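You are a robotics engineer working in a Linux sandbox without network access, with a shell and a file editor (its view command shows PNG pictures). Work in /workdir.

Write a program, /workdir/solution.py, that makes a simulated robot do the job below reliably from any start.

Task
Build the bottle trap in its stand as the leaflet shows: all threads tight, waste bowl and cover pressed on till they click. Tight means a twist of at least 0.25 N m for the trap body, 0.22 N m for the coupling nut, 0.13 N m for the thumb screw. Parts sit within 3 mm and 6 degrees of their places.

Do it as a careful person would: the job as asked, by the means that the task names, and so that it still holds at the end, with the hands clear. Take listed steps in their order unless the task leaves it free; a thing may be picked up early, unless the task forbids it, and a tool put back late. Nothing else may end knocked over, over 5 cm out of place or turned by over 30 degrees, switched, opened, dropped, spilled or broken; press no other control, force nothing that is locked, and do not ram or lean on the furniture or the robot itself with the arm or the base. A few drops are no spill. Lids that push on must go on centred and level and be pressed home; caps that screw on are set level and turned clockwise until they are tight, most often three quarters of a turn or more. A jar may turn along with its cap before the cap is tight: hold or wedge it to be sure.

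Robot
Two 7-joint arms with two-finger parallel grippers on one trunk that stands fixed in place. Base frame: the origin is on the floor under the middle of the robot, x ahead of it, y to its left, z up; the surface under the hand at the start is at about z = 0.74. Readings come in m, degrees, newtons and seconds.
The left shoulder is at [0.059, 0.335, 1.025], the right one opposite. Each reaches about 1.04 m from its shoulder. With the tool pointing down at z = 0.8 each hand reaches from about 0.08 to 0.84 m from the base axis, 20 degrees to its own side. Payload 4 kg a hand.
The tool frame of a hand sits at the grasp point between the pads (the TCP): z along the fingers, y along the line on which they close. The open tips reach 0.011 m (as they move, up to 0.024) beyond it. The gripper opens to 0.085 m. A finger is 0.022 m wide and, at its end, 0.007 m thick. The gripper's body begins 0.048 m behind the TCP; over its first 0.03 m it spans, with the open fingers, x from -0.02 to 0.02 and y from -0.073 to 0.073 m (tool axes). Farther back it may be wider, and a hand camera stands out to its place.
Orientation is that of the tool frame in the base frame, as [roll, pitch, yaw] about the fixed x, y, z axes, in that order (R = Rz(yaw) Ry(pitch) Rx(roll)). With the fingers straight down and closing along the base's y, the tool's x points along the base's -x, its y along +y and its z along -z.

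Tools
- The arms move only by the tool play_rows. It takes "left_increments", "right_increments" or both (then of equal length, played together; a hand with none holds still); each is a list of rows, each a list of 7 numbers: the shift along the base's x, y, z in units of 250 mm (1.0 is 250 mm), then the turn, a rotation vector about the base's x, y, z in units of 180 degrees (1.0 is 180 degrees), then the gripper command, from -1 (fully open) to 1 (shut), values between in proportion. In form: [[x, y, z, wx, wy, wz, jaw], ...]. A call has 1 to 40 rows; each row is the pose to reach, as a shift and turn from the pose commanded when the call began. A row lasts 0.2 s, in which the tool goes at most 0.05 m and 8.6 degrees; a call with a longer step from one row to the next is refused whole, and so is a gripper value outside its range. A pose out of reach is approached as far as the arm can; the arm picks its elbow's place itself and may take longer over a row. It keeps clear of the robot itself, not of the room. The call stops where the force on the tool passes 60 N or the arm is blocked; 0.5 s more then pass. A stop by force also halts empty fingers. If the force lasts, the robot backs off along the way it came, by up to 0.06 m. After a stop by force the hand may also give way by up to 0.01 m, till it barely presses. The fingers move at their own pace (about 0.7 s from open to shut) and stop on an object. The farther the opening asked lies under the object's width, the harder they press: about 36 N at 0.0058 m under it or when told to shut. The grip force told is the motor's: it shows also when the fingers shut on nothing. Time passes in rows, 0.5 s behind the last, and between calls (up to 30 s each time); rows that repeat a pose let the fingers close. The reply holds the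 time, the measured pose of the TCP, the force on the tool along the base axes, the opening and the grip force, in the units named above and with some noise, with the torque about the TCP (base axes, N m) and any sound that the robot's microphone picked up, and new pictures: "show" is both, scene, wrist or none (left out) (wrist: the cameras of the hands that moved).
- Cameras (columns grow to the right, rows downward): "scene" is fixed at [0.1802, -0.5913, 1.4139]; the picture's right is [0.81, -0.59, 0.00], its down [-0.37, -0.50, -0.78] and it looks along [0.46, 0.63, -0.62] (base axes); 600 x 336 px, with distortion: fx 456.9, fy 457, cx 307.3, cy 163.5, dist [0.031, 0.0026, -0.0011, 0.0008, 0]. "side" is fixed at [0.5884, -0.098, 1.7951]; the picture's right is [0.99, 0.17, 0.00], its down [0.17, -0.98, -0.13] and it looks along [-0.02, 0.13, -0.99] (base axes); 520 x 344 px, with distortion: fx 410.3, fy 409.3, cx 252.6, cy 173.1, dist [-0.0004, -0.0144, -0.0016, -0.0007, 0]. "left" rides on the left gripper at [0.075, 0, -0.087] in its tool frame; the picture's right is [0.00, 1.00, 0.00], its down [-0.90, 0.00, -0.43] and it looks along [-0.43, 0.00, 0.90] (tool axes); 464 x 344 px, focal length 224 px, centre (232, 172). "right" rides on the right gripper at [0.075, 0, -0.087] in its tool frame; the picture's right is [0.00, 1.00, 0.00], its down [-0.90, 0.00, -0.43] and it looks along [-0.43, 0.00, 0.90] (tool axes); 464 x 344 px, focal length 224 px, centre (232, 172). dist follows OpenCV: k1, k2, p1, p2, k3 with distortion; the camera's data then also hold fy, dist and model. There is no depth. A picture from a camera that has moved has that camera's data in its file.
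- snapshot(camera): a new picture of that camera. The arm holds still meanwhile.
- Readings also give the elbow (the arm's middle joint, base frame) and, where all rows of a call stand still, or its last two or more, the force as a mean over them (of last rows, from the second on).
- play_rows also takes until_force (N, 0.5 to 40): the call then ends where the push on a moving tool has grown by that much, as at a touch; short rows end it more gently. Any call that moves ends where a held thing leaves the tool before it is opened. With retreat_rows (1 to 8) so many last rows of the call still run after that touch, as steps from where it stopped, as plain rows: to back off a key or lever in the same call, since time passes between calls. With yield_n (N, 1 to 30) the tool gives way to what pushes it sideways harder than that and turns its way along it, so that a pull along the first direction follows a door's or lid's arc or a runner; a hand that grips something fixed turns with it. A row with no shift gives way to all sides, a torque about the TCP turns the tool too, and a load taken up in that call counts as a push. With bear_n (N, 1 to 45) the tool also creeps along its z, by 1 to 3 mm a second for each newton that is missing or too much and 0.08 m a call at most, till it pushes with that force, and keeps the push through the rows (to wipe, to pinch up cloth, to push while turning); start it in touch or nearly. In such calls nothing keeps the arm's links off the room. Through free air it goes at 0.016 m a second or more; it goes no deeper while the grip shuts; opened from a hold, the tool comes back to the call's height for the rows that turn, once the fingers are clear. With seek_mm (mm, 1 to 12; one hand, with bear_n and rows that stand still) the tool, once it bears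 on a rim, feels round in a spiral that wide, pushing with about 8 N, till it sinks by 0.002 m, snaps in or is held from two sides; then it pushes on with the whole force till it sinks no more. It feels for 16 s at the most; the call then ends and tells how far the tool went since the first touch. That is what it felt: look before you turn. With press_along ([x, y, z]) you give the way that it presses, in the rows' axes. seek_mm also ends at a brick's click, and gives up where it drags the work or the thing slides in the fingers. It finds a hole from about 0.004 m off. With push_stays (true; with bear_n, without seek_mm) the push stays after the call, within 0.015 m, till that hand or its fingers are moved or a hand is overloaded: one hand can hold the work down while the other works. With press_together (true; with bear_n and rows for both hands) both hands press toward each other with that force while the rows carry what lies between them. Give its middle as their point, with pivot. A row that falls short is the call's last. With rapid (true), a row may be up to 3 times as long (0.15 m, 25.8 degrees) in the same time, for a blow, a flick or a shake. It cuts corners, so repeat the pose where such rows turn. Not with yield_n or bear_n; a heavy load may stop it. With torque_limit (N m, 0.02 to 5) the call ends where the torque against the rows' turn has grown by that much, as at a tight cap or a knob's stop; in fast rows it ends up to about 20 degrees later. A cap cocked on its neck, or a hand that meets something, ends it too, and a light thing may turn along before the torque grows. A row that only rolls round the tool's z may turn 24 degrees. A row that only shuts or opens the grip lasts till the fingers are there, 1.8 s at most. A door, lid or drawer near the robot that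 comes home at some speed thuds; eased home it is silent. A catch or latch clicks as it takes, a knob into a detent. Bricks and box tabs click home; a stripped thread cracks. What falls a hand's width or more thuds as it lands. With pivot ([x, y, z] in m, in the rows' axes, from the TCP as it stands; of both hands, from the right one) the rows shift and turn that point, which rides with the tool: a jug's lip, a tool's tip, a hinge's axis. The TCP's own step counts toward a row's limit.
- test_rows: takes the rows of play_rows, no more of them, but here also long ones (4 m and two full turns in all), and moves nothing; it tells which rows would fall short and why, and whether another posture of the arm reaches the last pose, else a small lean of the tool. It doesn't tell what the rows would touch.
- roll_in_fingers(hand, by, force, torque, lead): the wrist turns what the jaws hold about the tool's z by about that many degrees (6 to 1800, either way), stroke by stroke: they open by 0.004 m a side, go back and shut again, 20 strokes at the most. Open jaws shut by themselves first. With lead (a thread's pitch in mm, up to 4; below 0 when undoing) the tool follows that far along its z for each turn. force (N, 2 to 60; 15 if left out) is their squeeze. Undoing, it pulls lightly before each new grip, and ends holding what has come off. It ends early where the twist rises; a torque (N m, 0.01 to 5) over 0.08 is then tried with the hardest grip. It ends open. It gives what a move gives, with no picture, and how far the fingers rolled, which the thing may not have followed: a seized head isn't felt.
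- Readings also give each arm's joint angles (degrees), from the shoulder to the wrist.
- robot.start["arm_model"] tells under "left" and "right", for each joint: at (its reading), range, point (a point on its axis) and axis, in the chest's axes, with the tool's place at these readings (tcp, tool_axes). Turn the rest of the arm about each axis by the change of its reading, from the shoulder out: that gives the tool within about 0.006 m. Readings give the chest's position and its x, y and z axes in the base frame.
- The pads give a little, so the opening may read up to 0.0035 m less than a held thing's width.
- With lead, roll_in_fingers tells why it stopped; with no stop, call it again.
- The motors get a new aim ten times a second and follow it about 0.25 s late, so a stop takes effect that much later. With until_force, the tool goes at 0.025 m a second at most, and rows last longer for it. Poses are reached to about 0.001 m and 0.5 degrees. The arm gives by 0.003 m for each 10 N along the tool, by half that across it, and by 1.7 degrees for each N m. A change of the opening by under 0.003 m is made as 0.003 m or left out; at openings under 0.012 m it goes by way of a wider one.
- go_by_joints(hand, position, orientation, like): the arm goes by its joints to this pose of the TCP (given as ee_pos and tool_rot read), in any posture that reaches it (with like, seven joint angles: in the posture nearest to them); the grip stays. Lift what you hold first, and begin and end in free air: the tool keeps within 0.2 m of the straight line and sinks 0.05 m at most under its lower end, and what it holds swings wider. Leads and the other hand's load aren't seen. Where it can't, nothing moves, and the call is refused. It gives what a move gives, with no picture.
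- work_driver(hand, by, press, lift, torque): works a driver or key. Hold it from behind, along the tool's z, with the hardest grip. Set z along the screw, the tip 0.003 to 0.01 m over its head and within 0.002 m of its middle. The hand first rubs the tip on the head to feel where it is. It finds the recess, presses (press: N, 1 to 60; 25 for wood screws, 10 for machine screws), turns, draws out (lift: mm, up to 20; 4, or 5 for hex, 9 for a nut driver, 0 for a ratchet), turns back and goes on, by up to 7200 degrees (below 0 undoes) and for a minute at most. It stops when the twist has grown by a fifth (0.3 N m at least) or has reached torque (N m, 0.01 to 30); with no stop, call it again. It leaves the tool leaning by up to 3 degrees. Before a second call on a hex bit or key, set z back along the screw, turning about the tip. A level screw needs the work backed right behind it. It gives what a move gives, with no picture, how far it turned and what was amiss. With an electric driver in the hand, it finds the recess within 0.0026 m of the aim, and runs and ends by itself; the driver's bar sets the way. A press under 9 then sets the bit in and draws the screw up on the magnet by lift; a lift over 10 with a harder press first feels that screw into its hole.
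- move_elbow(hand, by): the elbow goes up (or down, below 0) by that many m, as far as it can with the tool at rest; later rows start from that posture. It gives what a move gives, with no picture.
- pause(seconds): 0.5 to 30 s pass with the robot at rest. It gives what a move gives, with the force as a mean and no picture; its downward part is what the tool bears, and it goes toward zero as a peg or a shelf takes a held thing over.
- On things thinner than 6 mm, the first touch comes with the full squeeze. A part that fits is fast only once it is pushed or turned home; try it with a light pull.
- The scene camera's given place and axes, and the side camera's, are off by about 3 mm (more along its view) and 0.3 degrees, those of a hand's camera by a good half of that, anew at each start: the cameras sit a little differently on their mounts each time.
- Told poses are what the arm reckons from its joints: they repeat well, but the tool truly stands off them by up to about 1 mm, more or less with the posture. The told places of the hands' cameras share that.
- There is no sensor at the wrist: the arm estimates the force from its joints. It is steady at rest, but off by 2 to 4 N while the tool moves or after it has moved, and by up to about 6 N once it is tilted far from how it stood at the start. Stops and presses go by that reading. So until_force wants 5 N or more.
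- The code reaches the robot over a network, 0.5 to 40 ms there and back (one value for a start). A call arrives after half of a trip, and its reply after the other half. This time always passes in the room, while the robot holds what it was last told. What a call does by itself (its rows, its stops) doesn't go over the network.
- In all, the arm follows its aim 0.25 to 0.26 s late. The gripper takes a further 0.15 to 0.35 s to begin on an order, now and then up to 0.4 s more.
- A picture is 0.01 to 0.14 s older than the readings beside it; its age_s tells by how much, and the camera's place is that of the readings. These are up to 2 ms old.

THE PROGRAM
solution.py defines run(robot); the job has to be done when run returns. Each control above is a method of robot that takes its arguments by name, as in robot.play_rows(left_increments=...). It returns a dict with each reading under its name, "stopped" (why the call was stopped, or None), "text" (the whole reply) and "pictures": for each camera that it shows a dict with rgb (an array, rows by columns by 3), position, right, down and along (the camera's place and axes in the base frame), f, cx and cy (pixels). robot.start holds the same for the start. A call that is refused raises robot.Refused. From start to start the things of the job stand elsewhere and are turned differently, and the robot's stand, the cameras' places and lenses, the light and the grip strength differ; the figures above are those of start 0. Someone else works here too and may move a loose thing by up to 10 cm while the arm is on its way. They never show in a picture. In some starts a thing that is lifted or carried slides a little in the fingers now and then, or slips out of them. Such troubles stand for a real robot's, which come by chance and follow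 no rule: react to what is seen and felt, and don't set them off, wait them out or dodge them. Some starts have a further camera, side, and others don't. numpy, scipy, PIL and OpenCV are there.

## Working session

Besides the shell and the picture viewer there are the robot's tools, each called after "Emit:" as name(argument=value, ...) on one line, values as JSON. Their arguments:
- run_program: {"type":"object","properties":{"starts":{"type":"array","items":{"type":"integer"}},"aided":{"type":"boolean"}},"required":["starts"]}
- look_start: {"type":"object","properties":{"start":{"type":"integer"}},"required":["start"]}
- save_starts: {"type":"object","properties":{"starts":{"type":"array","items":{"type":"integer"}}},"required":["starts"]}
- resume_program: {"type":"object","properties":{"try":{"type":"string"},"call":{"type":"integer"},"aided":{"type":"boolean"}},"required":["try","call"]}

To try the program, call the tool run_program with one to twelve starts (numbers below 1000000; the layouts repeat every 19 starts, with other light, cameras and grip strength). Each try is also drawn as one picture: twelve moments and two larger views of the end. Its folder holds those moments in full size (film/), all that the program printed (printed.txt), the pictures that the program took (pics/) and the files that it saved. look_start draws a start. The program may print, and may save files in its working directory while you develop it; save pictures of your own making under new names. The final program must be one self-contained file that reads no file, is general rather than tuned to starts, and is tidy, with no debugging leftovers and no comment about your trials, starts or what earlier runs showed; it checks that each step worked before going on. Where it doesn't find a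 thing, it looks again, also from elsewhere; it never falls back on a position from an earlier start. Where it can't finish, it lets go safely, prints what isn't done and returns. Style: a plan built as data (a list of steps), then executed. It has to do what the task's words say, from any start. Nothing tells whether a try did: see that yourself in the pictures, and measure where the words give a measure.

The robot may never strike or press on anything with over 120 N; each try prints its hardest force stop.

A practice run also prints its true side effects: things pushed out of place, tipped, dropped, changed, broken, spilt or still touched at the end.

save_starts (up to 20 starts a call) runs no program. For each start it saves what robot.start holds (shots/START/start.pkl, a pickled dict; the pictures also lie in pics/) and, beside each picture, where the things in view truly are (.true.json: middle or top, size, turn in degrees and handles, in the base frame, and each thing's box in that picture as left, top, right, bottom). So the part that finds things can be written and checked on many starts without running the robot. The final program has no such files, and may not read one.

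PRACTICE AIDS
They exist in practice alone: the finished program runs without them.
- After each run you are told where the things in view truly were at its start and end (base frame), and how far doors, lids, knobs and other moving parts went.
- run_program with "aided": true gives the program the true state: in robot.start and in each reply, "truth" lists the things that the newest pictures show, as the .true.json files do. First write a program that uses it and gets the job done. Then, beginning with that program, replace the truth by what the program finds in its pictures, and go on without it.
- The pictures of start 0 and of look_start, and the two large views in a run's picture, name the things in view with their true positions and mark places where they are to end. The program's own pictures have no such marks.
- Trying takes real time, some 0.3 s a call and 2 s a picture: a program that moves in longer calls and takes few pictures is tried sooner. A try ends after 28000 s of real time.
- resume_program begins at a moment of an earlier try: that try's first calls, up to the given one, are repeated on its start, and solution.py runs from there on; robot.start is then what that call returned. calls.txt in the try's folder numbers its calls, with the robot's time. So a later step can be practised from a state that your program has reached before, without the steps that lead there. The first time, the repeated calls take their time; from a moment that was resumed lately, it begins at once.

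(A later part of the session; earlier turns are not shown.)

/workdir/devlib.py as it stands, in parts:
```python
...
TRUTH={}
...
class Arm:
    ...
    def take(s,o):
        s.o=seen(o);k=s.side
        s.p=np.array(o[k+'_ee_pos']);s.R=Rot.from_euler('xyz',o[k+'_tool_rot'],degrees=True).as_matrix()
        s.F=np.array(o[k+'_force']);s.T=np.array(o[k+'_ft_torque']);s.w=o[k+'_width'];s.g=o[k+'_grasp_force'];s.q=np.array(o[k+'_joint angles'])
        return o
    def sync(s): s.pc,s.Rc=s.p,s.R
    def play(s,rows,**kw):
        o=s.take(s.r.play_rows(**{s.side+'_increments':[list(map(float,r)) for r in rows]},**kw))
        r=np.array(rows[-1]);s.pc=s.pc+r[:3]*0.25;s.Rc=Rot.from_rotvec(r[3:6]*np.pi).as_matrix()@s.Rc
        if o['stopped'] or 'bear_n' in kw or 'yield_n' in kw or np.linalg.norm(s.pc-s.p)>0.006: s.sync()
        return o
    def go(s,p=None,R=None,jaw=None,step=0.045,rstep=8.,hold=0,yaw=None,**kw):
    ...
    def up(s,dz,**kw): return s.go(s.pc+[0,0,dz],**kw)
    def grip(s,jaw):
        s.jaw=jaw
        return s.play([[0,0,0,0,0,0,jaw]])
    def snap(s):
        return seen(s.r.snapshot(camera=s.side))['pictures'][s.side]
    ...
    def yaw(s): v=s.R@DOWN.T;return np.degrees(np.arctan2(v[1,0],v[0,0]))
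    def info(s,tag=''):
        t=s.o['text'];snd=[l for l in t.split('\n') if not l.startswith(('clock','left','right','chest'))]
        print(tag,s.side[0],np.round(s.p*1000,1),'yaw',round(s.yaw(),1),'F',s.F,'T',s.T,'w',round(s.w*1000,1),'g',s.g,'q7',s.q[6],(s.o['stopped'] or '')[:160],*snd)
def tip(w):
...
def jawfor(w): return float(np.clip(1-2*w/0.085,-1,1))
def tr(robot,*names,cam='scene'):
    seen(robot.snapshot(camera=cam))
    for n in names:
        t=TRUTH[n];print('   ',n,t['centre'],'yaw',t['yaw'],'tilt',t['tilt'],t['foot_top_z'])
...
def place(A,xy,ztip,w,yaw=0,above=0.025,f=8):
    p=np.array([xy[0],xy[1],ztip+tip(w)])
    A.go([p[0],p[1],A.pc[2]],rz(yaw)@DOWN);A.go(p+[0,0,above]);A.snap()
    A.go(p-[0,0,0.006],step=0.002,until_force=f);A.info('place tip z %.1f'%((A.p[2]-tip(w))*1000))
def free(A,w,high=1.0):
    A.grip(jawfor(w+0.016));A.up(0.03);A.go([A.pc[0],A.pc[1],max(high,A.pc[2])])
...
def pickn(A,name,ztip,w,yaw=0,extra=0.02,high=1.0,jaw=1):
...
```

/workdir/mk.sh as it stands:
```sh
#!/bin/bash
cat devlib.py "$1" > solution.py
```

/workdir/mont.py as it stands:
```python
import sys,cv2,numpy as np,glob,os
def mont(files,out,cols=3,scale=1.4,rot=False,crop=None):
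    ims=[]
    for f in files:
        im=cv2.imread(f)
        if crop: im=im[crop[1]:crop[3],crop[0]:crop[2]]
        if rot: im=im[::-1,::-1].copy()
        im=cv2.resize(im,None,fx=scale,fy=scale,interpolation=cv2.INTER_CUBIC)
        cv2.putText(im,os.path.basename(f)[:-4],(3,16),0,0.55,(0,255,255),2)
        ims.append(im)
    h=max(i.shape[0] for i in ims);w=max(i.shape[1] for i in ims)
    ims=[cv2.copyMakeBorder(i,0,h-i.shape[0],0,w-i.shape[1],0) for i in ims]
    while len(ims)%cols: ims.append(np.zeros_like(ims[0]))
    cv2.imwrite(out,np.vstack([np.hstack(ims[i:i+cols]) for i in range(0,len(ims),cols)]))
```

View /workdir/v/a.png

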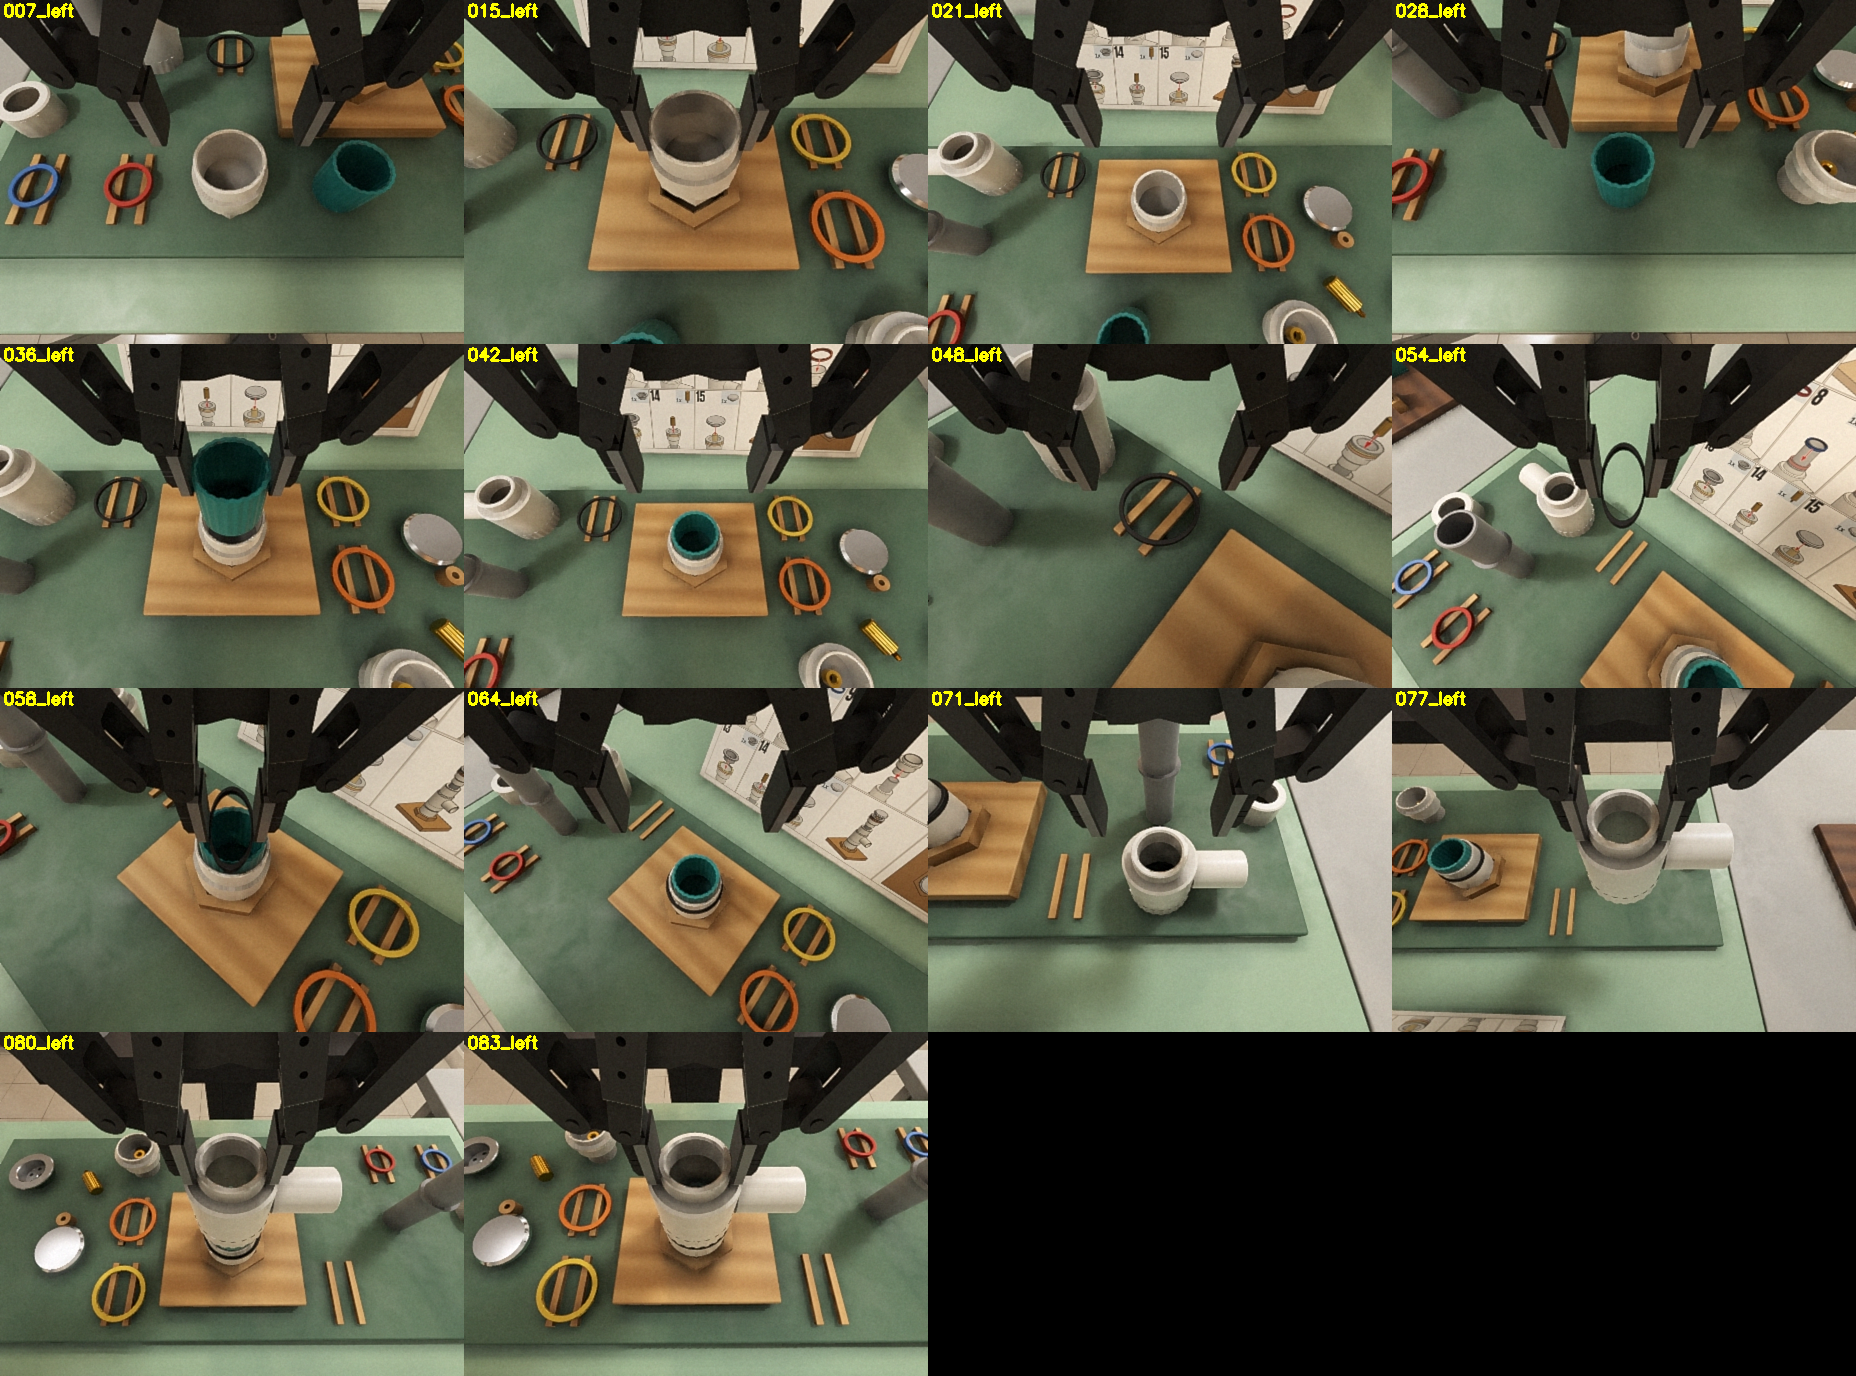

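```bash
cd /workdir; sed -i "s/,(s.o\['stopped'\] or '')\[:160\],\*snd)/,*[x[:230] for x in snd])/" devlib.py; cat > e6.py <<'EOF'
def run(robot):
    L=Arm(robot,'left');R=Arm(robot,'right');T=TRUTH
    L.info();
    for i in range(8):
        o=L.take(robot.roll_in_fingers(hand='left',by=180,force=30,torque=0.3,lead=2));L.sync();L.info('roll');print({k:v for k,v in o.items() if not k.startswith(('left','right','chest','text','truth'))} if i==0 else '',o['clock']);tr(robot,'trap body','trap cup')
EOF
./mk.sh e6.py
```

```text
(no output)
```

Emit:
resume_program(try="007_start7", call=87, aided=true)

```text
start 7: the program ran to its end; ended at 274 s after 16 calls; force stops 0; side effects: none; picture: runs/008_start7/film.png
truly, at the start (base frame, m): trap cup middle [0.461, 0.131, 0.785], turned -90.0 degrees; hair sieve middle [0.46, 0.032, 0.78], turned -22.0 degrees; cup seal middle [0.641, 0.131, 0.765], turned -90.0 degrees; dip pipe middle [0.551, 0.221, 0.819], turned -90.0 degrees; pipe washer middle [0.461, 0.221, 0.766], turned -90.0 degrees; slip ring middle [0.461, 0.306, 0.765], turned -90.0 degrees; waste gasket middle [0.551, -0.129, 0.765], turned -90.0 degrees; fibre washer middle [0.641, -0.129, 0.765], turned -90.0 degrees; waste strainer middle [0.478, -0.285, 0.765], turned -161.0 degrees; trap body middle [0.641, 0.241, 0.794], turned 90.0 degrees; coupling nut middle [0.544, 0.335, 0.77], turned 14.0 degrees; waste bowl middle [0.461, -0.129, 0.78], turned -90.0 degrees; thumb screw middle [0.492, -0.203, 0.765], turned -143.0 degrees; waste cover middle [0.59, -0.21, 0.765], turned 71.0 degrees; trap stand middle [0.586, 0.001, 0.773], turned -90.0 degrees; trap parts board middle [0.546, 0.001, 0.759], turned -90.0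 degrees
truly, at the end (base frame, m): trap cup middle [0.583, 0.0, 0.805], turned -141.0 degrees; hair sieve middle [0.584, 0.0, 0.819], turned -73.0 degrees; cup seal middle [0.583, 0.001, 0.818], turned -140.0 degrees; dip pipe middle [0.551, 0.221, 0.819], turned -90.0 degrees; pipe washer middle [0.461, 0.221, 0.766], turned -90.0 degrees; slip ring middle [0.461, 0.306, 0.765], turned -90.0 degrees; waste gasket middle [0.55, -0.13, 0.765], turned -89.0 degrees; fibre washer middle [0.641, -0.129, 0.765], turned -90.0 degrees; waste strainer middle [0.478, -0.285, 0.765], turned -161.0 degrees; trap body middle [0.601, 0.01, 0.859], turned 29.0 degrees; coupling nut middle [0.544, 0.335, 0.77], turned 14.0 degrees; waste bowl middle [0.461, -0.129, 0.78], turned -90.0 degrees; thumb screw middle [0.491, -0.201, 0.765], turned 126.0 degrees; waste cover middle [0.59, -0.21, 0.765], turned 71.0 degrees; trap stand middle [0.583, 0.0, 0.773], turned -140.0 degrees; trap parts board middle [0.546, 0.001, 0.759], turned -90.0 degrees
truly, parts that move: brown mailer left inner wall turns from 90 (shut) to 0 (open) degrees: 0 at the start, 0 to 0 on the way, 0 at the end; brown mailer left wall top turns from 90 (shut) to 0 (open) degrees: 0 at the start, 0 to 0 on the way, 0 at the end
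.6] T [ 0.31 -0.02  0.15] w 42.0 g 35.4 q7 142.4
roll l [586.4   1.4 911.9] yaw -11.9 F [-1.3 -0.9  0.1] T [ 0.22 -0.25  0.12] w 62.0 g 0.1 q7 142.7 fingers rolled: 180.0 strokes: 3
{'stopped': None, 'clock': 119.3, 'fingers rolled': 180.0, 'strokes': 3, 'pictures': {}} 119.3
    trap body [0.59, 0.021, 0.863] yaw 78.0 tilt 0 [0.825, 0.901]
    trap cup [0.586, 0.001, 0.805] yaw -92.0 tilt 0 [0.776, 0.834]
roll l [585.    1.5 911.1] yaw -12.0 F [-1.2 -1.   0.7] T [ 0.2  -0.24  0.07] w 62.0 g 0.0 q7 142.9 fingers rolled: 180.0 strokes: 3
 146.1
    trap body [0.582, -0.018, 0.862] yaw -102.0 tilt 0 [0.824, 0.9]
    trap cup [0.586, 0.002, 0.805] yaw -93.0 tilt 0 [0.776, 0.834]
roll l [584.7   1.7 910.6] yaw -12.1 F [-1.4 -1.9  0.6] T [ 0.2  -0.24  0.15] w 62.0 g 0.1 q7 143.2 fingers rolled: 180.0 strokes: 3
 172.8
    trap body [0.59, 0.021, 0.861] yaw 79.0 tilt 0 [0.823, 0.899]
    trap cup [0.586, 0.002, 0.805] yaw -93.0 tilt 0 [0.776, 0.834]
roll l [584.1   1.8 909.8] yaw -12.2 F [ 0.  -1.6  1.4] T [ 0.24 -0.08  0.06] w 62.0 g 0.1 q7 143.3 fingers rolled: 180.0 strokes: 3
 198.9
    trap body [0.582, -0.018, 0.86] yaw -101.0 tilt 0 [0.822, 0.898]
    trap cup [0.586, 0.002, 0.805] yaw -93.0 tilt 0 [0.776, 0.834]
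roll l [584.    2.5 909.1] yaw -12.5 F [-0.9  0.1  0.8] T [-0.02 -0.09  0.12] w 62.0 g 0.2 q7 143.7 fingers rolled: 180.0 strokes: 3
 225.6
    trap body [0.589, 0.021, 0.859] yaw 80.0 tilt 0 [0.821, 0.897]
    trap cup [0.586, 0.002, 0.805] yaw -95.0 tilt 0 [0.776, 0.834]
roll l [583.5   2.2 909.3] yaw 93.7 F [-0.6 -0.9  0.7] T [ 0.05 -0.1   0.05] w 62.8 g 0.0 q7 47.7 fingers rolled: 8.0 strokes: 2 stopped: the twist at the wrist rose to the torque asked for
 247.4
    trap body [0.593, 0.018, 0.859] yaw 65.0 tilt 0 [0.821, 0.897]
    trap cup [0.584, 0.0, 0.805] yaw -107.0 tilt 0 [0.776, 0.834]
roll l [583.8   2.3 908.9] yaw 80.7 F [-0.1 -1.4  0.9] T [ 0.32 -0.07  0.05] w 61.6 g 0.1 q7 59.5 fingers rolled: 9.0 strokes: 2 stopped: the twist at the wrist rose to the torque asked for
 260.8
    trap body [0.596, 0.015, 0.859] yaw 50.0 tilt 0 [0.821, 0.897]
    trap cup [0.583, -0.001, 0.805] yaw -121.0 tilt 0 [0.776, 0.834]
roll l [584.1   2.4 909.3] yaw 60.9 F [-1.4 -0.3  0.1] T [ 0.13 -0.31  0.12] w 61.6 g 0.0 q7 77.3 fingers rolled: 8.0 strokes: 2 stopped: the twist at the wrist rose to the torque asked for
 274.1
    trap body [0.601, 0.01, 0.859] yaw 29.0 tilt 0 [0.821, 0.897]
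    trap cup [0.583, 0.0, 0.805] yaw -141.0 tilt 0 [0.776, 0.834]
```

```bash
cd /workdir; cat >> devlib.py <<'EOF'
def spin(A,deg,lead=0.,step=20,**kw):
    n=int(np.ceil(abs(deg)/step))
    return A.play([[0,0,-lead*deg*k/n/360/0.25,0,0,-deg*k/n/180,A.jaw] for k in range(1,n+1)],**kw)
EOF
cat > e6.py <<'EOF'
def run(robot):
    L=Arm(robot,'left');R=Arm(robot,'right');T=TRUTH;B=0.756
    S=[0.586,0.001];L.go(yaw=100);L.go([*S,L.pc[2]]);L.go(yaw=25)
    L.go([*S,0.907],step=0.002,until_force=8);L.info('down');tr(robot,'trap body','trap cup','trap stand')
    for i in range(4):
        o=spin(L,300 if i<3 else 160,bear_n=8,torque_limit=0.2);L.info('spin');tr(robot,'trap body','trap cup','trap stand')
        if o['stopped']: break
        if i<3:
            L.grip(jawfor(0.056));L.go([*S,L.pc[2]+0.002]);spin(L,-300);L.grip(1)
    L.play([[0,0,0,0,0,0,1]]*5,bear_n=25);L.info('bear')
    for i in range(22):
        L.play([[0,0,0,0,0,-3/180,1]]*3,bear_n=25);L.info('t');tr(robot,'trap body','trap cup','trap stand')
        if 'crack' in L.o['text']: break
EOF
./mk.sh e6.py; cat > show.py <<'EOF'
import sys,re,glob
d=sorted(glob.glob('runs/*'))[-1] if len(sys.argv)<2 else sys.argv[1]
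t=open(d+'/printed.txt').read()
t=re.sub(r'\n    (trap |waste |pipe |slip |fibre |hair |cup |dip |coupling |thumb )',' | ',t)
t=t.replace('the commanded pose now lies on the row\'s line, as far along as the tool got','').replace('the force on the tool changed by as much as was asked','FORCE').replace(' tilt 0','')
print(t)
EOF
```

```text
(no output)
```

Emit:
resume_program(try="007_start7", call=68, aided=true)

```text
start 7: the program ran to its end; ended at 174 s after 70 calls; force stops 0; side effects: st body is still touched; picture: runs/009_start7/film.png
truly, at the start (base frame, m): trap cup middle [0.461, 0.131, 0.785], turned -90.0 degrees; hair sieve middle [0.46, 0.032, 0.78], turned -22.0 degrees; cup seal middle [0.641, 0.131, 0.765], turned -90.0 degrees; dip pipe middle [0.551, 0.221, 0.819], turned -90.0 degrees; pipe washer middle [0.461, 0.221, 0.766], turned -90.0 degrees; slip ring middle [0.461, 0.306, 0.765], turned -90.0 degrees; waste gasket middle [0.551, -0.129, 0.765], turned -90.0 degrees; fibre washer middle [0.641, -0.129, 0.765], turned -90.0 degrees; waste strainer middle [0.478, -0.285, 0.765], turned -161.0 degrees; trap body middle [0.641, 0.241, 0.794], turned 90.0 degrees; coupling nut middle [0.544, 0.335, 0.77], turned 14.0 degrees; waste bowl middle [0.461, -0.129, 0.78], turned -90.0 degrees; thumb screw middle [0.492, -0.203, 0.765], turned -143.0 degrees; waste cover middle [0.59, -0.21, 0.765], turned 71.0 degrees; trap stand middle [0.586, 0.001, 0.773], turned -90.0 degrees; trap parts board middle [0.546, 0.001, 0.759], turned -90.0 degrees
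truly, at the end (base frame, m): trap cup middle [0.587, 0.001, 0.805], turned -93.0 degrees; hair sieve middle [0.587, 0.001, 0.819], turned -26.0 degrees; cup seal middle [0.587, 0.002, 0.818], turned -93.0 degrees; dip pipe middle [0.551, 0.221, 0.819], turned -90.0 degrees; pipe washer middle [0.461, 0.221, 0.766], turned -90.0 degrees; slip ring middle [0.461, 0.306, 0.765], turned -90.0 degrees; waste gasket middle [0.551, -0.129, 0.765], turned -90.0 degrees; fibre washer middle [0.641, -0.129, 0.765], turned -90.0 degrees; waste strainer middle [0.478, -0.285, 0.765], turned -161.0 degrees; trap body middle [0.568, -0.006, 0.859], turned -160.0 degrees; coupling nut middle [0.544, 0.335, 0.77], turned 14.0 degrees; waste bowl middle [0.461, -0.129, 0.78], turned -90.0 degrees; thumb screw middle [0.491, -0.201, 0.765], turned 126.0 degrees; waste cover middle [0.59, -0.21, 0.765], turned 71.0 degrees; trap stand middle [0.587, 0.001, 0.773], turned -90.0 degrees; trap parts board middle [0.546, 0.001, 0.759], turned -90.0 degrees
truly, parts that move: brown mailer left inner wall turns from 90 (shut) to 0 (open) degrees: 0 at the start, 0 to 0 on the way, 0 at the end; brown mailer left wall top turns from 90 (shut) to 0 (open) degrees: 0 at the start, 0 to 0 on the way, 0 at the end
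87, 0.001, 0.805] yaw -93.0 tilt 0 [0.776, 0.834]
    trap stand [0.587, 0.001, 0.773] yaw -90.0 tilt 0 [0.756, 0.79]
t l [587.1  -0.2 907.3] yaw 101.0 F [-3.6  2.5 24.4] T [0.09 0.45 0.66] w 41.2 g 34.8 q7 54.8
    trap body [0.568, -0.007, 0.859] yaw -158.0 tilt 0 [0.821, 0.897]
    trap cup [0.587, 0.001, 0.805] yaw -93.0 tilt 0 [0.776, 0.834]
    trap stand [0.587, 0.001, 0.773] yaw -90.0 tilt 0 [0.756, 0.79]
t l [587.1  -0.7 907.3] yaw 98.2 F [-3.2  0.7 24.6] T [0.24 0.36 0.75] w 41.2 g 35.4 q7 57.2
    trap body [0.568, -0.006, 0.859] yaw -159.0 tilt 0 [0.821, 0.897]
    trap cup [0.587, 0.001, 0.805] yaw -93.0 tilt 0 [0.776, 0.834]
    trap stand [0.587, 0.001, 0.773] yaw -90.0 tilt 0 [0.756, 0.79]
t l [586.9  -1.2 907.1] yaw 95.3 F [-3.5  0.6 25.9] T [0.13 0.41 0.8 ] w 41.6 g 35.5 q7 59.8
    trap body [0.568, -0.006, 0.859] yaw -160.0 tilt 0 [0.821, 0.897]
    trap cup [0.587, 0.001, 0.805] yaw -93.0 tilt 0 [0.776, 0.834]
    trap stand [0.587, 0.001, 0.773] yaw -90.0 tilt 0 [0.756, 0.79]
t l [586.9  -2.1 907.3] yaw 92.1 F [-3.2  0.1 25.2] T [0.19 0.4  0.77] w 41.6 g 36.0 q7 62.6
    trap body [0.568, -0.006, 0.859] yaw -160.0 tilt 0 [0.821, 0.897]
    trap cup [0.587, 0.001, 0.805] yaw -93.0 tilt 0 [0.776, 0.834]
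    trap stand [0.587, 0.001, 0.773] yaw -90.0 tilt 0 [0.756, 0.79]
t l [586.7  -3.  907.2] yaw 89.1 F [-2.9 -1.8 25.4] T [0.1  0.35 0.59] w 42.0 g 36.0 q7 65.3
    trap body [0.568, -0.006, 0.859] yaw -160.0 tilt 0 [0.821, 0.897]
    trap cup [0.587, 0.001, 0.805] yaw -93.0 tilt 0 [0.776, 0.834]
    trap stand [0.587, 0.001, 0.773] yaw -90.0 tilt 0 [0.756, 0.79]
t l [586.1  -3.9 907.3] yaw 85.9 F [-2. -3. 24.] T [0.11 0.21 0.65] w 42.0 g 35.2 q7 68.2
    trap body [0.568, -0.006, 0.859] yaw -160.0 tilt 0 [0.821, 0.897]
    trap cup [0.587, 0.001, 0.805] yaw -93.0 tilt 0 [0.776, 0.834]
    trap stand [0.587, 0.001, 0.773] yaw -90.0 tilt 0 [0.756, 0.79]
t l [585.9  -4.6 907.3] yaw 82.6 F [-4.6 -4.1 26.3] T [0.27 0.24 0.55] w 41.6 g 35.7 q7 71.0
    trap body [0.568, -0.006, 0.859] yaw -160.0 tilt 0 [0.821, 0.897]
    trap cup [0.587, 0.001, 0.805] yaw -93.0 tilt 0 [0.776, 0.834]
    trap stand [0.587, 0.001, 0.773] yaw -90.0 tilt 0 [0.756, 0.79]
t l [585.6  -5.4 907.3] yaw 79.3 F [-4.2 -4.3 25.7] T [0.24 0.27 0.44] w 41.6 g 35.2 q7 73.7
    trap body [0.568, -0.006, 0.859] yaw -160.0 tilt 0 [0.821, 0.897]
    trap cup [0.587, 0.001, 0.805] yaw -93.0 tilt 0 [0.776, 0.834]
    trap stand [0.587, 0.001, 0.773] yaw -90.0 tilt 0 [0.756, 0.79]
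```

```bash
cd /workdir; python3 show.py | sed -E 's/\[0\.[0-9]+, [-0-9.]+, 0\.[0-9]+\] //g'
```

```text
down l [586.3   1.3 913.6] yaw -55.2 F [-1.7 -1.3  1.3] T [ 0.16 -0.34  0.13] w 42.0 g 35.0 q7 -145.6 stopped in row 21 (left hand): FORCE;  | body yaw -145.0 [0.827, 0.903] | cup yaw -90.0 [0.776, 0.834] | stand yaw -90.0 [0.756, 0.79]
spin l [586.6   1.1 912. ] yaw 5.0 F [-0.8  0.7  6.8] T [ 0.15 -0.03  0.05] w 42.0 g 35.3 q7 126.5 | body yaw -85.0 [0.825, 0.901] | cup yaw -92.0 [0.776, 0.834] | stand yaw -90.0 [0.756, 0.79]
spin l [586.6   0.9 910.5] yaw 5.2 F [-1.2  1.8  9.1] T [ 0.02 -0.07 -0.09] w 41.6 g 36.2 q7 141.5 | body yaw -25.0 [0.823, 0.9] | cup yaw -93.0 [0.776, 0.834] | stand yaw -90.0 [0.756, 0.79]
spin l [585.6   1.2 908.7] yaw 5.0 F [0.  0.6 7.3] T [ 0.11 -0.04  0.06] w 41.2 g 35.2 q7 141.9 | body yaw 40.0 [0.822, 0.898] | cup yaw -92.0 [0.776, 0.834] | stand yaw -90.0 [0.756, 0.79]
spin l [586.2   1.4 907.5] yaw 145.2 F [-0.9 -0.3  7.6] T [ 0.2  -0.37  0.19] w 41.6 g 35.3 q7 15.5 | body yaw -118.0 [0.821, 0.897] | cup yaw -91.0 [0.776, 0.834] | stand yaw -90.0 [0.756, 0.79]
bear l [586.9   1.2 907.4] yaw 145.1 F [-3.9  2.2 25.7] T [0.42 0.04 0.11] w 41.6 g 35.2 q7 15.6
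t l [586.9   1.  907.4] yaw 142.0 F [-4.   2.5 25.6] T [0.31 0.03 0.1 ] w 41.6 g 35.1 q7 18.3 | body yaw -121.0 [0.821, 0.897] | cup yaw -91.0 [0.776, 0.834] | stand yaw -90.0 [0.756, 0.79]
t l [587.    0.9 907.4] yaw 139.1 F [-4.4  1.9 25.2] T [0.22 0.   0.21] w 41.6 g 35.1 q7 20.8 | body yaw -124.0 [0.821, 0.897] | cup yaw -91.0 [0.776, 0.834] | stand yaw -90.0 [0.756, 0.79]
t l [587.1   0.9 907.3] yaw 136.1 F [-5.2  2.1 25.5] T [0.18 0.16 0.13] w 41.6 g 35.6 q7 23.6 | body yaw -127.0 [0.821, 0.897] | cup yaw -91.0 [0.776, 0.834] | stand yaw -90.0 [0.756, 0.79]
t l [587.2   0.8 907.3] yaw 133.2 F [-5.2  2.1 23.9] T [ 0.17 -0.02  0.07] w 41.6 g 35.4 q7 26.2 | body yaw -130.0 [0.821, 0.897] | cup yaw -91.0 [0.776, 0.834] | stand yaw -90.0 [0.756, 0.79]
t l [587.2   0.4 907.4] yaw 130.1 F [-5.4  3.  25.3] T [0.06 0.01 0.16] w 41.6 g 35.8 q7 28.9 | body yaw -133.0 [0.821, 0.897] | cup yaw -91.0 [0.776, 0.834] | stand yaw -90.0 [0.756, 0.79]
t l [587.    0.6 907.4] yaw 127.0 F [-3.9  3.4 23.9] T [0.07 0.27 0.07] w 41.6 g 36.2 q7 31.8 | body yaw -136.0 [0.821, 0.897] | cup yaw -91.0 [0.776, 0.834] | stand yaw -90.0 [0.756, 0.79]
t l [587.2   0.4 907.4] yaw 124.0 F [-4.2  3.2 25.3] T [0.04 0.32 0.13] w 41.6 g 35.6 q7 34.4 | body yaw -139.0 [0.821, 0.897] | cup yaw -91.0 [0.776, 0.834] | stand yaw -90.0 [0.756, 0.79]
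t l [587.1   0.6 907.4] yaw 121.1 F [-4.3  3.  25.1] T [0.18 0.35 0.21] w 41.6 g 35.4 q7 37.0 | body yaw -142.0 [0.821, 0.897] | cup yaw -91.0 [0.776, 0.834] | stand yaw -90.0 [0.756, 0.79]
t l [587.2   0.6 907.4] yaw 118.0 F [-3.4  2.4 24.5] T [0.16 0.46 0.17] w 41.6 g 35.6 q7 39.8 | body yaw -145.0 [0.821, 0.897] | cup yaw -91.0 [0.776, 0.834] | stand yaw -90.0 [0.756, 0.79]
t l [587.2   0.5 907.4] yaw 115.2 F [-3.6  3.  24.5] T [0.21 0.38 0.24] w 41.6 g 35.4 q7 42.2 | body yaw -147.0 [0.821, 0.897] | cup yaw -91.0 [0.776, 0.834] | stand yaw -90.0 [0.756, 0.79]
t l [587.2   0.5 907.4] yaw 112.6 F [-4.   3.3 23.9] T [0.21 0.38 0.23] w 41.6 g 35.1 q7 44.6 | body yaw -150.0 [0.821, 0.897] | cup yaw -91.0 [0.776, 0.834] | stand yaw -90.0 [0.756, 0.79]
t l [587.2   0.3 907.4] yaw 109.3 F [-3.6  2.9 25.3] T [0.3  0.33 0.22] w 41.6 g 35.1 q7 47.4 | body yaw -152.0 [0.821, 0.897] | cup yaw -91.0 [0.776, 0.834] | stand yaw -90.0 [0.756, 0.79]
t l [587.2   0.1 907.4] yaw 106.3 F [-3.1  1.9 25. ] T [0.2  0.42 0.22] w 41.2 g 35.0 q7 50.1 | body yaw -154.0 [0.821, 0.897] | cup yaw -92.0 [0.776, 0.834] | stand yaw -90.0 [0.756, 0.79]
t l [587.2   0.1 907.4] yaw 103.9 F [-4.9  3.6 25.4] T [0.1  0.25 0.58] w 41.2 g 35.2 q7 52.2 | body yaw -156.0 [0.821, 0.897] | cup yaw -93.0 [0.776, 0.834] | stand yaw -90.0 [0.756, 0.79]
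t l [587.1  -0.2 907.3] yaw 101.0 F [-3.6  2.5 24.4] T [0.09 0.45 0.66] w 41.2 g 34.8 q7 54.8 | body yaw -158.0 [0.821, 0.897] | cup yaw -93.0 [0.776, 0.834] | stand yaw -90.0 [0.756, 0.79]
t l [587.1  -0.7 907.3] yaw 98.2 F [-3.2  0.7 24.6] T [0.24 0.36 0.75] w 41.2 g 35.4 q7 57.2 | body yaw -159.0 [0.821, 0.897] | cup yaw -93.0 [0.776, 0.834] | stand yaw -90.0 [0.756, 0.79]
t l [586.9  -1.2 907.1] yaw 95.3 F [-3.5  0.6 25.9] T [0.13 0.41 0.8 ] w 41.6 g 35.5 q7 59.8 | body yaw -160.0 [0.821, 0.897] | cup yaw -93.0 [0.776, 0.834] | stand yaw -90.0 [0.756, 0.79]
t l [586.9  -2.1 907.3] yaw 92.1 F [-3.2  0.1 25.2] T [0.19 0.4  0.77] w 41.6 g 36.0 q7 62.6 | body yaw -160.0 [0.821, 0.897] | cup yaw -93.0 [0.776, 0.834] | stand yaw -90.0 [0.756, 0.79]
t l [586.7  -3.  907.2] yaw 89.1 F [-2.9 -1.8 25.4] T [0.1  0.35 0.59] w 42.0 g 36.0 q7 65.3 | body yaw -160.0 [0.821, 0.897] | cup yaw -93.0 [0.776, 0.834] | stand yaw -90.0 [0.756, 0.79]
t l [586.1  -3.9 907.3] yaw 85.9 F [-2. -3. 24.] T [0.11 0.21 0.65] w 42.0 g 35.2 q7 68.2 | body yaw -160.0 [0.821, 0.897] | cup yaw -93.0 [0.776, 0.834] | stand yaw -90.0 [0.756, 0.79]
t l [585.9  -4.6 907.3] yaw 82.6 F [-4.6 -4.1 26.3] T [0.27 0.24 0.55] w 41.6 g 35.7 q7 71.0 | body yaw -160.0 [0.821, 0.897] | cup yaw -93.0 [0.776, 0.834] | stand yaw -90.0 [0.756, 0.79]
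t l [585.6  -5.4 907.3] yaw 79.3 F [-4.2 -4.3 25.7] T [0.24 0.27 0.44] w 41.6 g 35.2 q7 73.7 | body yaw -160.0 [0.821, 0.897] | cup yaw -93.0 [0.776, 0.834] | stand yaw -90.0 [0.756, 0.79]
```

```bash
cd /workdir; cat > e6.py <<'EOF'
def run(robot):
    L=Arm(robot,'left');R=Arm(robot,'right');T=TRUTH;B=0.756
    L.grip(jawfor(0.06));L.up(0.05);L.go(yaw=-L.yaw());tr(robot,'trap body','trap stand')
    S=T['trap stand']['centre'][:2]
    pickn(L,'dip pipe',B+0.107,0.0316,0,high=1.06);L.snap()
    place(L,S,0.8254+0.107,0.0316,0,above=0.085);free(L,0.0316,1.03);L.snap();tr(robot,'dip pipe')
    pickn(L,'pipe washer',B+0.008,0.041,0,extra=0.012,high=1.0,jaw=jawfor(0.039));L.snap();L.info('up')
    place(L,S,0.900+0.001,0.041,0,above=0.062);L.snap();tr(robot,'pipe washer');free(L,0.041,1.0);L.snap();tr(robot,'pipe washer','dip pipe')
    pickn(L,'slip ring',B+0.008,0.041,0,extra=0.012,high=1.0,jaw=jawfor(0.039));L.snap();L.info('up')
    place(L,S,0.907+0.001,0.041,0,above=0.055);L.snap();tr(robot,'slip ring');free(L,0.041,1.0);L.snap();tr(robot,'slip ring','dip pipe')
    pickn(L,'coupling nut',B+0.008,0.051,300,extra=0.016,high=1.02);L.snap();L.info('up')
    place(L,S,0.886+0.008,0.051,300,above=0.08);L.snap();tr(robot,'coupling nut')
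    for i in range(6):
        for j in range(3):
            o=spin(L,100,step=10,bear_n=20,torque_limit=0.35);L.info('spin');tr(robot,'coupling nut','trap body','dip pipe')
            if o['stopped']: return
        L.grip(jawfor(0.064));L.go([*S,L.pc[2]+0.005]);spin(L,-300);L.grip(1)
EOF
./mk.sh e6.py; tail -1 runs/009_start7/calls.txt
```

```text
138 174.4 s snapshot
```

Emit:
resume_program(try="009_start7", call=123, aided=true)

```text
start 7: the program ran to its end; ended at 314 s after 104 calls; force stops 0; side effects: st body is still touched; st nut is still touched; picture: runs/010_start7/film.png
truly, at the start (base frame, m): trap cup middle [0.461, 0.131, 0.785], turned -90.0 degrees; hair sieve middle [0.46, 0.032, 0.78], turned -22.0 degrees; cup seal middle [0.641, 0.131, 0.765], turned -90.0 degrees; dip pipe middle [0.551, 0.221, 0.819], turned -90.0 degrees; pipe washer middle [0.461, 0.221, 0.766], turned -90.0 degrees; slip ring middle [0.461, 0.306, 0.765], turned -90.0 degrees; waste gasket middle [0.551, -0.129, 0.765], turned -90.0 degrees; fibre washer middle [0.641, -0.129, 0.765], turned -90.0 degrees; waste strainer middle [0.478, -0.285, 0.765], turned -161.0 degrees; trap body middle [0.641, 0.241, 0.794], turned 90.0 degrees; coupling nut middle [0.544, 0.335, 0.77], turned 14.0 degrees; waste bowl middle [0.461, -0.129, 0.78], turned -90.0 degrees; thumb screw middle [0.492, -0.203, 0.765], turned -143.0 degrees; waste cover middle [0.59, -0.21, 0.765], turned 71.0 degrees; trap stand middle [0.586, 0.001, 0.773], turned -90.0 degrees; trap parts board middle [0.546, 0.001, 0.759], turned -90.0 degrees
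truly, at the end (base frame, m): trap cup middle [0.587, 0.001, 0.805], turned -91.0 degrees; hair sieve middle [0.588, 0.001, 0.819], turned -25.0 degrees; cup seal middle [0.587, 0.002, 0.818], turned -90.0 degrees; dip pipe middle [0.588, 0.001, 0.888], turned -168.0 degrees; pipe washer middle [0.461, 0.222, 0.766], turned -90.0 degrees; waste gasket middle [0.551, -0.129, 0.765], turned -90.0 degrees; fibre washer middle [0.641, -0.129, 0.765], turned -90.0 degrees; waste strainer middle [0.478, -0.285, 0.765], turned -161.0 degrees; trap body middle [0.569, -0.007, 0.859], turned -156.0 degrees; coupling nut middle [0.587, 0.001, 0.904], turned 109.0 degrees; waste bowl middle [0.461, -0.129, 0.78], turned -90.0 degrees; thumb screw middle [0.491, -0.201, 0.765], turned 126.0 degrees; waste cover middle [0.59, -0.21, 0.765], turned 71.0 degrees; trap stand middle [0.587, 0.001, 0.773], turned -90.0 degrees; trap parts board middle [0.546, 0.001, 0.759], turned -90.0 degrees; leaflet middle [0.862, -0.068, 0.873], turned -92.0 degrees
truly, parts that move: brown mailer left inner wall turns from 90 (shut) to 0 (open) degrees: 0 at the start, 0 to 0 on the way, 0 at the end; brown mailer left wall top turns from 90 (shut) to 0 (open) degrees: 0 at the start, 0 to 0 on the way, 0 at the end
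 w 50.0 g 34.1 q7 -136.8 stopped in row 40 (left hand): the force on the tool changed by as much as was asked; the commanded pose now lies on the row's line, as far along as the tool got
    coupling nut [0.587, 0.001, 0.907] yaw 18.0 tilt 0 [0.893, 0.922]
spin l [587.9   1.2 920.7] yaw -160.0 F [-3.4  0.6 18.7] T [0.52 0.28 0.14] w 50.0 g 34.4 q7 -46.2
    coupling nut [0.587, 0.001, 0.907] yaw -82.0 tilt 0 [0.892, 0.921]
    trap body [0.569, -0.007, 0.859] yaw -156.0 tilt 0 [0.821, 0.897]
    dip pipe [0.587, 0.001, 0.888] yaw -88.0 tilt 0 [0.825, 0.952]
spin l [587.5  -0.1 920. ] yaw 100.0 F [-4.5  2.1 19.9] T [0.08 0.05 0.18] w 50.0 g 33.9 q7 44.1
    coupling nut [0.587, 0.0, 0.906] yaw 178.0 tilt 0 [0.891, 0.921]
    trap body [0.569, -0.008, 0.859] yaw -156.0 tilt 0 [0.821, 0.897]
    dip pipe [0.587, 0.0, 0.888] yaw -88.0 tilt 0 [0.825, 0.952]
spin l [587.1  -0.  919.2] yaw 0.2 F [-6.1  2.3 20.9] T [0.1  0.16 0.08] w 50.0 g 34.0 q7 134.5
    coupling nut [0.588, 0.0, 0.906] yaw 78.0 tilt 0 [0.891, 0.92]
    trap body [0.569, -0.008, 0.859] yaw -156.0 tilt 0 [0.821, 0.897]
    dip pipe [0.588, 0.0, 0.888] yaw -88.0 tilt 0 [0.825, 0.952]
spin l [588.5   1.6 909.3] yaw -160.0 F [-2.2 -0.2 20.1] T [ 0.03 -0.04  0.09] w 50.8 g 35.8 q7 -33.4
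    coupling nut [0.587, 0.001, 0.905] yaw -22.0 tilt 0 [0.89, 0.92]
    trap body [0.569, -0.007, 0.859] yaw -156.0 tilt 0 [0.821, 0.897]
    dip pipe [0.587, 0.001, 0.888] yaw -88.0 tilt 0 [0.825, 0.952]
spin l [587.7  -0.6 908.4] yaw 100.2 F [-3.9 -0.2 20.9] T [0.13 0.27 0.14] w 50.8 g 35.3 q7 56.1
    coupling nut [0.587, 0.001, 0.904] yaw -121.0 tilt 0 [0.89, 0.919]
    trap body [0.569, -0.007, 0.859] yaw -156.0 tilt 0 [0.821, 0.897]
    dip pipe [0.587, 0.001, 0.888] yaw -89.0 tilt 0 [0.825, 0.952]
spin l [586.2   0.9 907.7] yaw 0.1 F [-5.6  1.  19.6] T [0.34 0.25 0.08] w 50.8 g 35.9 q7 145.0
    coupling nut [0.588, 0.001, 0.904] yaw 139.0 tilt 0 [0.889, 0.918]
    trap body [0.569, -0.007, 0.859] yaw -156.0 tilt 0 [0.821, 0.897]
    dip pipe [0.588, 0.001, 0.888] yaw -88.0 tilt 0 [0.825, 0.952]
spin l [587.3   2.3 906. ] yaw -92.9 F [-1.6 -0.5  1.6] T [ 0.15 -0.16  0.17] w 50.8 g 35.2 q7 -91.4 stopped in row 4 (left hand): the torque grew by the amount asked; the commanded pose is now the measured one
    coupling nut [0.587, 0.001, 0.904] yaw 109.0 tilt 0 [0.889, 0.918]
    trap body [0.569, -0.007, 0.859] yaw -156.0 tilt 0 [0.821, 0.897]
    dip pipe [0.588, 0.001, 0.888] yaw -168.0 tilt 0 [0.825, 0.952]
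```

```bash
cd /workdir; python3 show.py | head -14; python3 -c "
from mont import mont;import glob
f=sorted(glob.glob('runs/010_start7/pics/*_left.png'))[-18:]
print(len(f));mont(f,'v/a.png',6,1.3,True,(110,90,354,344))"
```

```text
    trap body [0.568, -0.007, 0.859] yaw -158.0 [0.821, 0.897] | stand [0.587, 0.001, 0.773] yaw -90.0 [0.756, 0.79]
pick dip pipe l [550.5 221.1 886. ] yaw -0.1 F [ 0.2 -0.4  1.4] T [0.13 0.03 0.19] w 32.0 g 35.5 q7 164.9
place tip z 931.1 l [587.1   1.3 954.6] yaw -0.0 F [-0.3 -0.9  7.7] T [0.31 0.21 0.23] w 32.0 g 35.5 q7 146.6 | pipe [0.587, 0.001, 0.888] yaw -90.0 [0.825, 0.952]
pick pipe washer l [460.6 221.  785.8] yaw -0.0 F [-2.2 -0.7  3.4] T [ 0.05 -0.28  0.11] w 38.8 g 0.1 q7 156.1
up l [ 460.6  221.8 1000.2] yaw 0.0 F [-0.2 -0.7  0.2] T [ 0.05 -0.12  0.  ] w 38.8 g 0.0 q7 161.0
place tip z 896.6 l [587.4   1.2 919. ] yaw -0.0 F [ 0.1 -1.8  4.8] T [ 0.16 -0.16  0.12] w 38.8 g 0.6 q7 143.2 | washer [0.461, 0.222, 0.766] yaw -90.0 [0.763, 0.77] | washer [0.461, 0.222, 0.766] yaw -90.0 [0.763, 0.77] | pipe [0.587, 0.002, 0.888] yaw -89.0 [0.825, 0.952]
pick slip ring l [460.4 306.  786.3] yaw -0.0 F [-0.5 -0.6  0.7] T [ 0.05 -0.19  0.1 ] w 40.8 g 17.2 q7 156.0
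up l [460.6 306.  999.3] yaw 0.1 F [-0.4 -0.4  0.4] T [0.11 0.02 0.07] w 40.4 g 16.0 q7 166.8
place tip z 902.4 l [587.1   2.  924.8] yaw 0.1 F [-1.1 -0.3  1.4] T [ 0.15 -0.14  0.2 ] w 40.4 g 20.9 q7 136.9 | ring [0.587, 0.002, 0.902] yaw -82.0 [0.9, 0.905] | ring [0.586, 0.001, 0.902] yaw -82.0 [0.9, 0.905] | pipe [0.586, 0.001, 0.888] yaw -88.0 [0.825, 0.952]
pick coupling nut l [543.7 335.9 784.5] yaw -60.1 F [-0.1 -0.5  2. ] T [-0.02 -0.01  0.14] w 50.8 g 35.3 q7 -91.6
up l [ 543.5  335.7 1019.7] yaw -60.0 F [ 0.1 -1.3  0.6] T [ 0.21 -0.11  0.04] w 50.8 g 35.1 q7 -103.2
place tip z 900.5 l [586.7   1.7 921.4] yaw -60.1 F [ 0.  -1.   3.2] T [0.19 0.   0.13] w 50.0 g 34.1 q7 -136.8 stopped in row 40 (left hand): FORCE;  | nut [0.587, 0.001, 0.907] yaw 18.0 [0.893, 0.922]
spin l [587.9   1.2 920.7] yaw -160.0 F [-3.4  0.6 18.7] T [0.52 0.28 0.14] w 50.0 g 34.4 q7 -46.2 | nut [0.587, 0.001, 0.907] yaw -82.0 [0.892, 0.921] | body [0.569, -0.007, 0.859] yaw -156.0 [0.821, 0.897] | pipe [0.587, 0.001, 0.888] yaw -88.0 [0.825, 0.952]
spin l [587.5  -0.1 920. ] yaw 100.0 F [-4.5  2.1 19.9] T [0.08 0.05 0.18] w 50.0 g 33.9 q7 44.1 | nut [0.587, 0.0, 0.906] yaw 178.0 [0.891, 0.921] | body [0.569, -0.008, 0.859] yaw -156.0 [0.821, 0.897] | pipe [0.587, 0.0, 0.888] yaw -88.0 [0.825, 0.952]
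18
```

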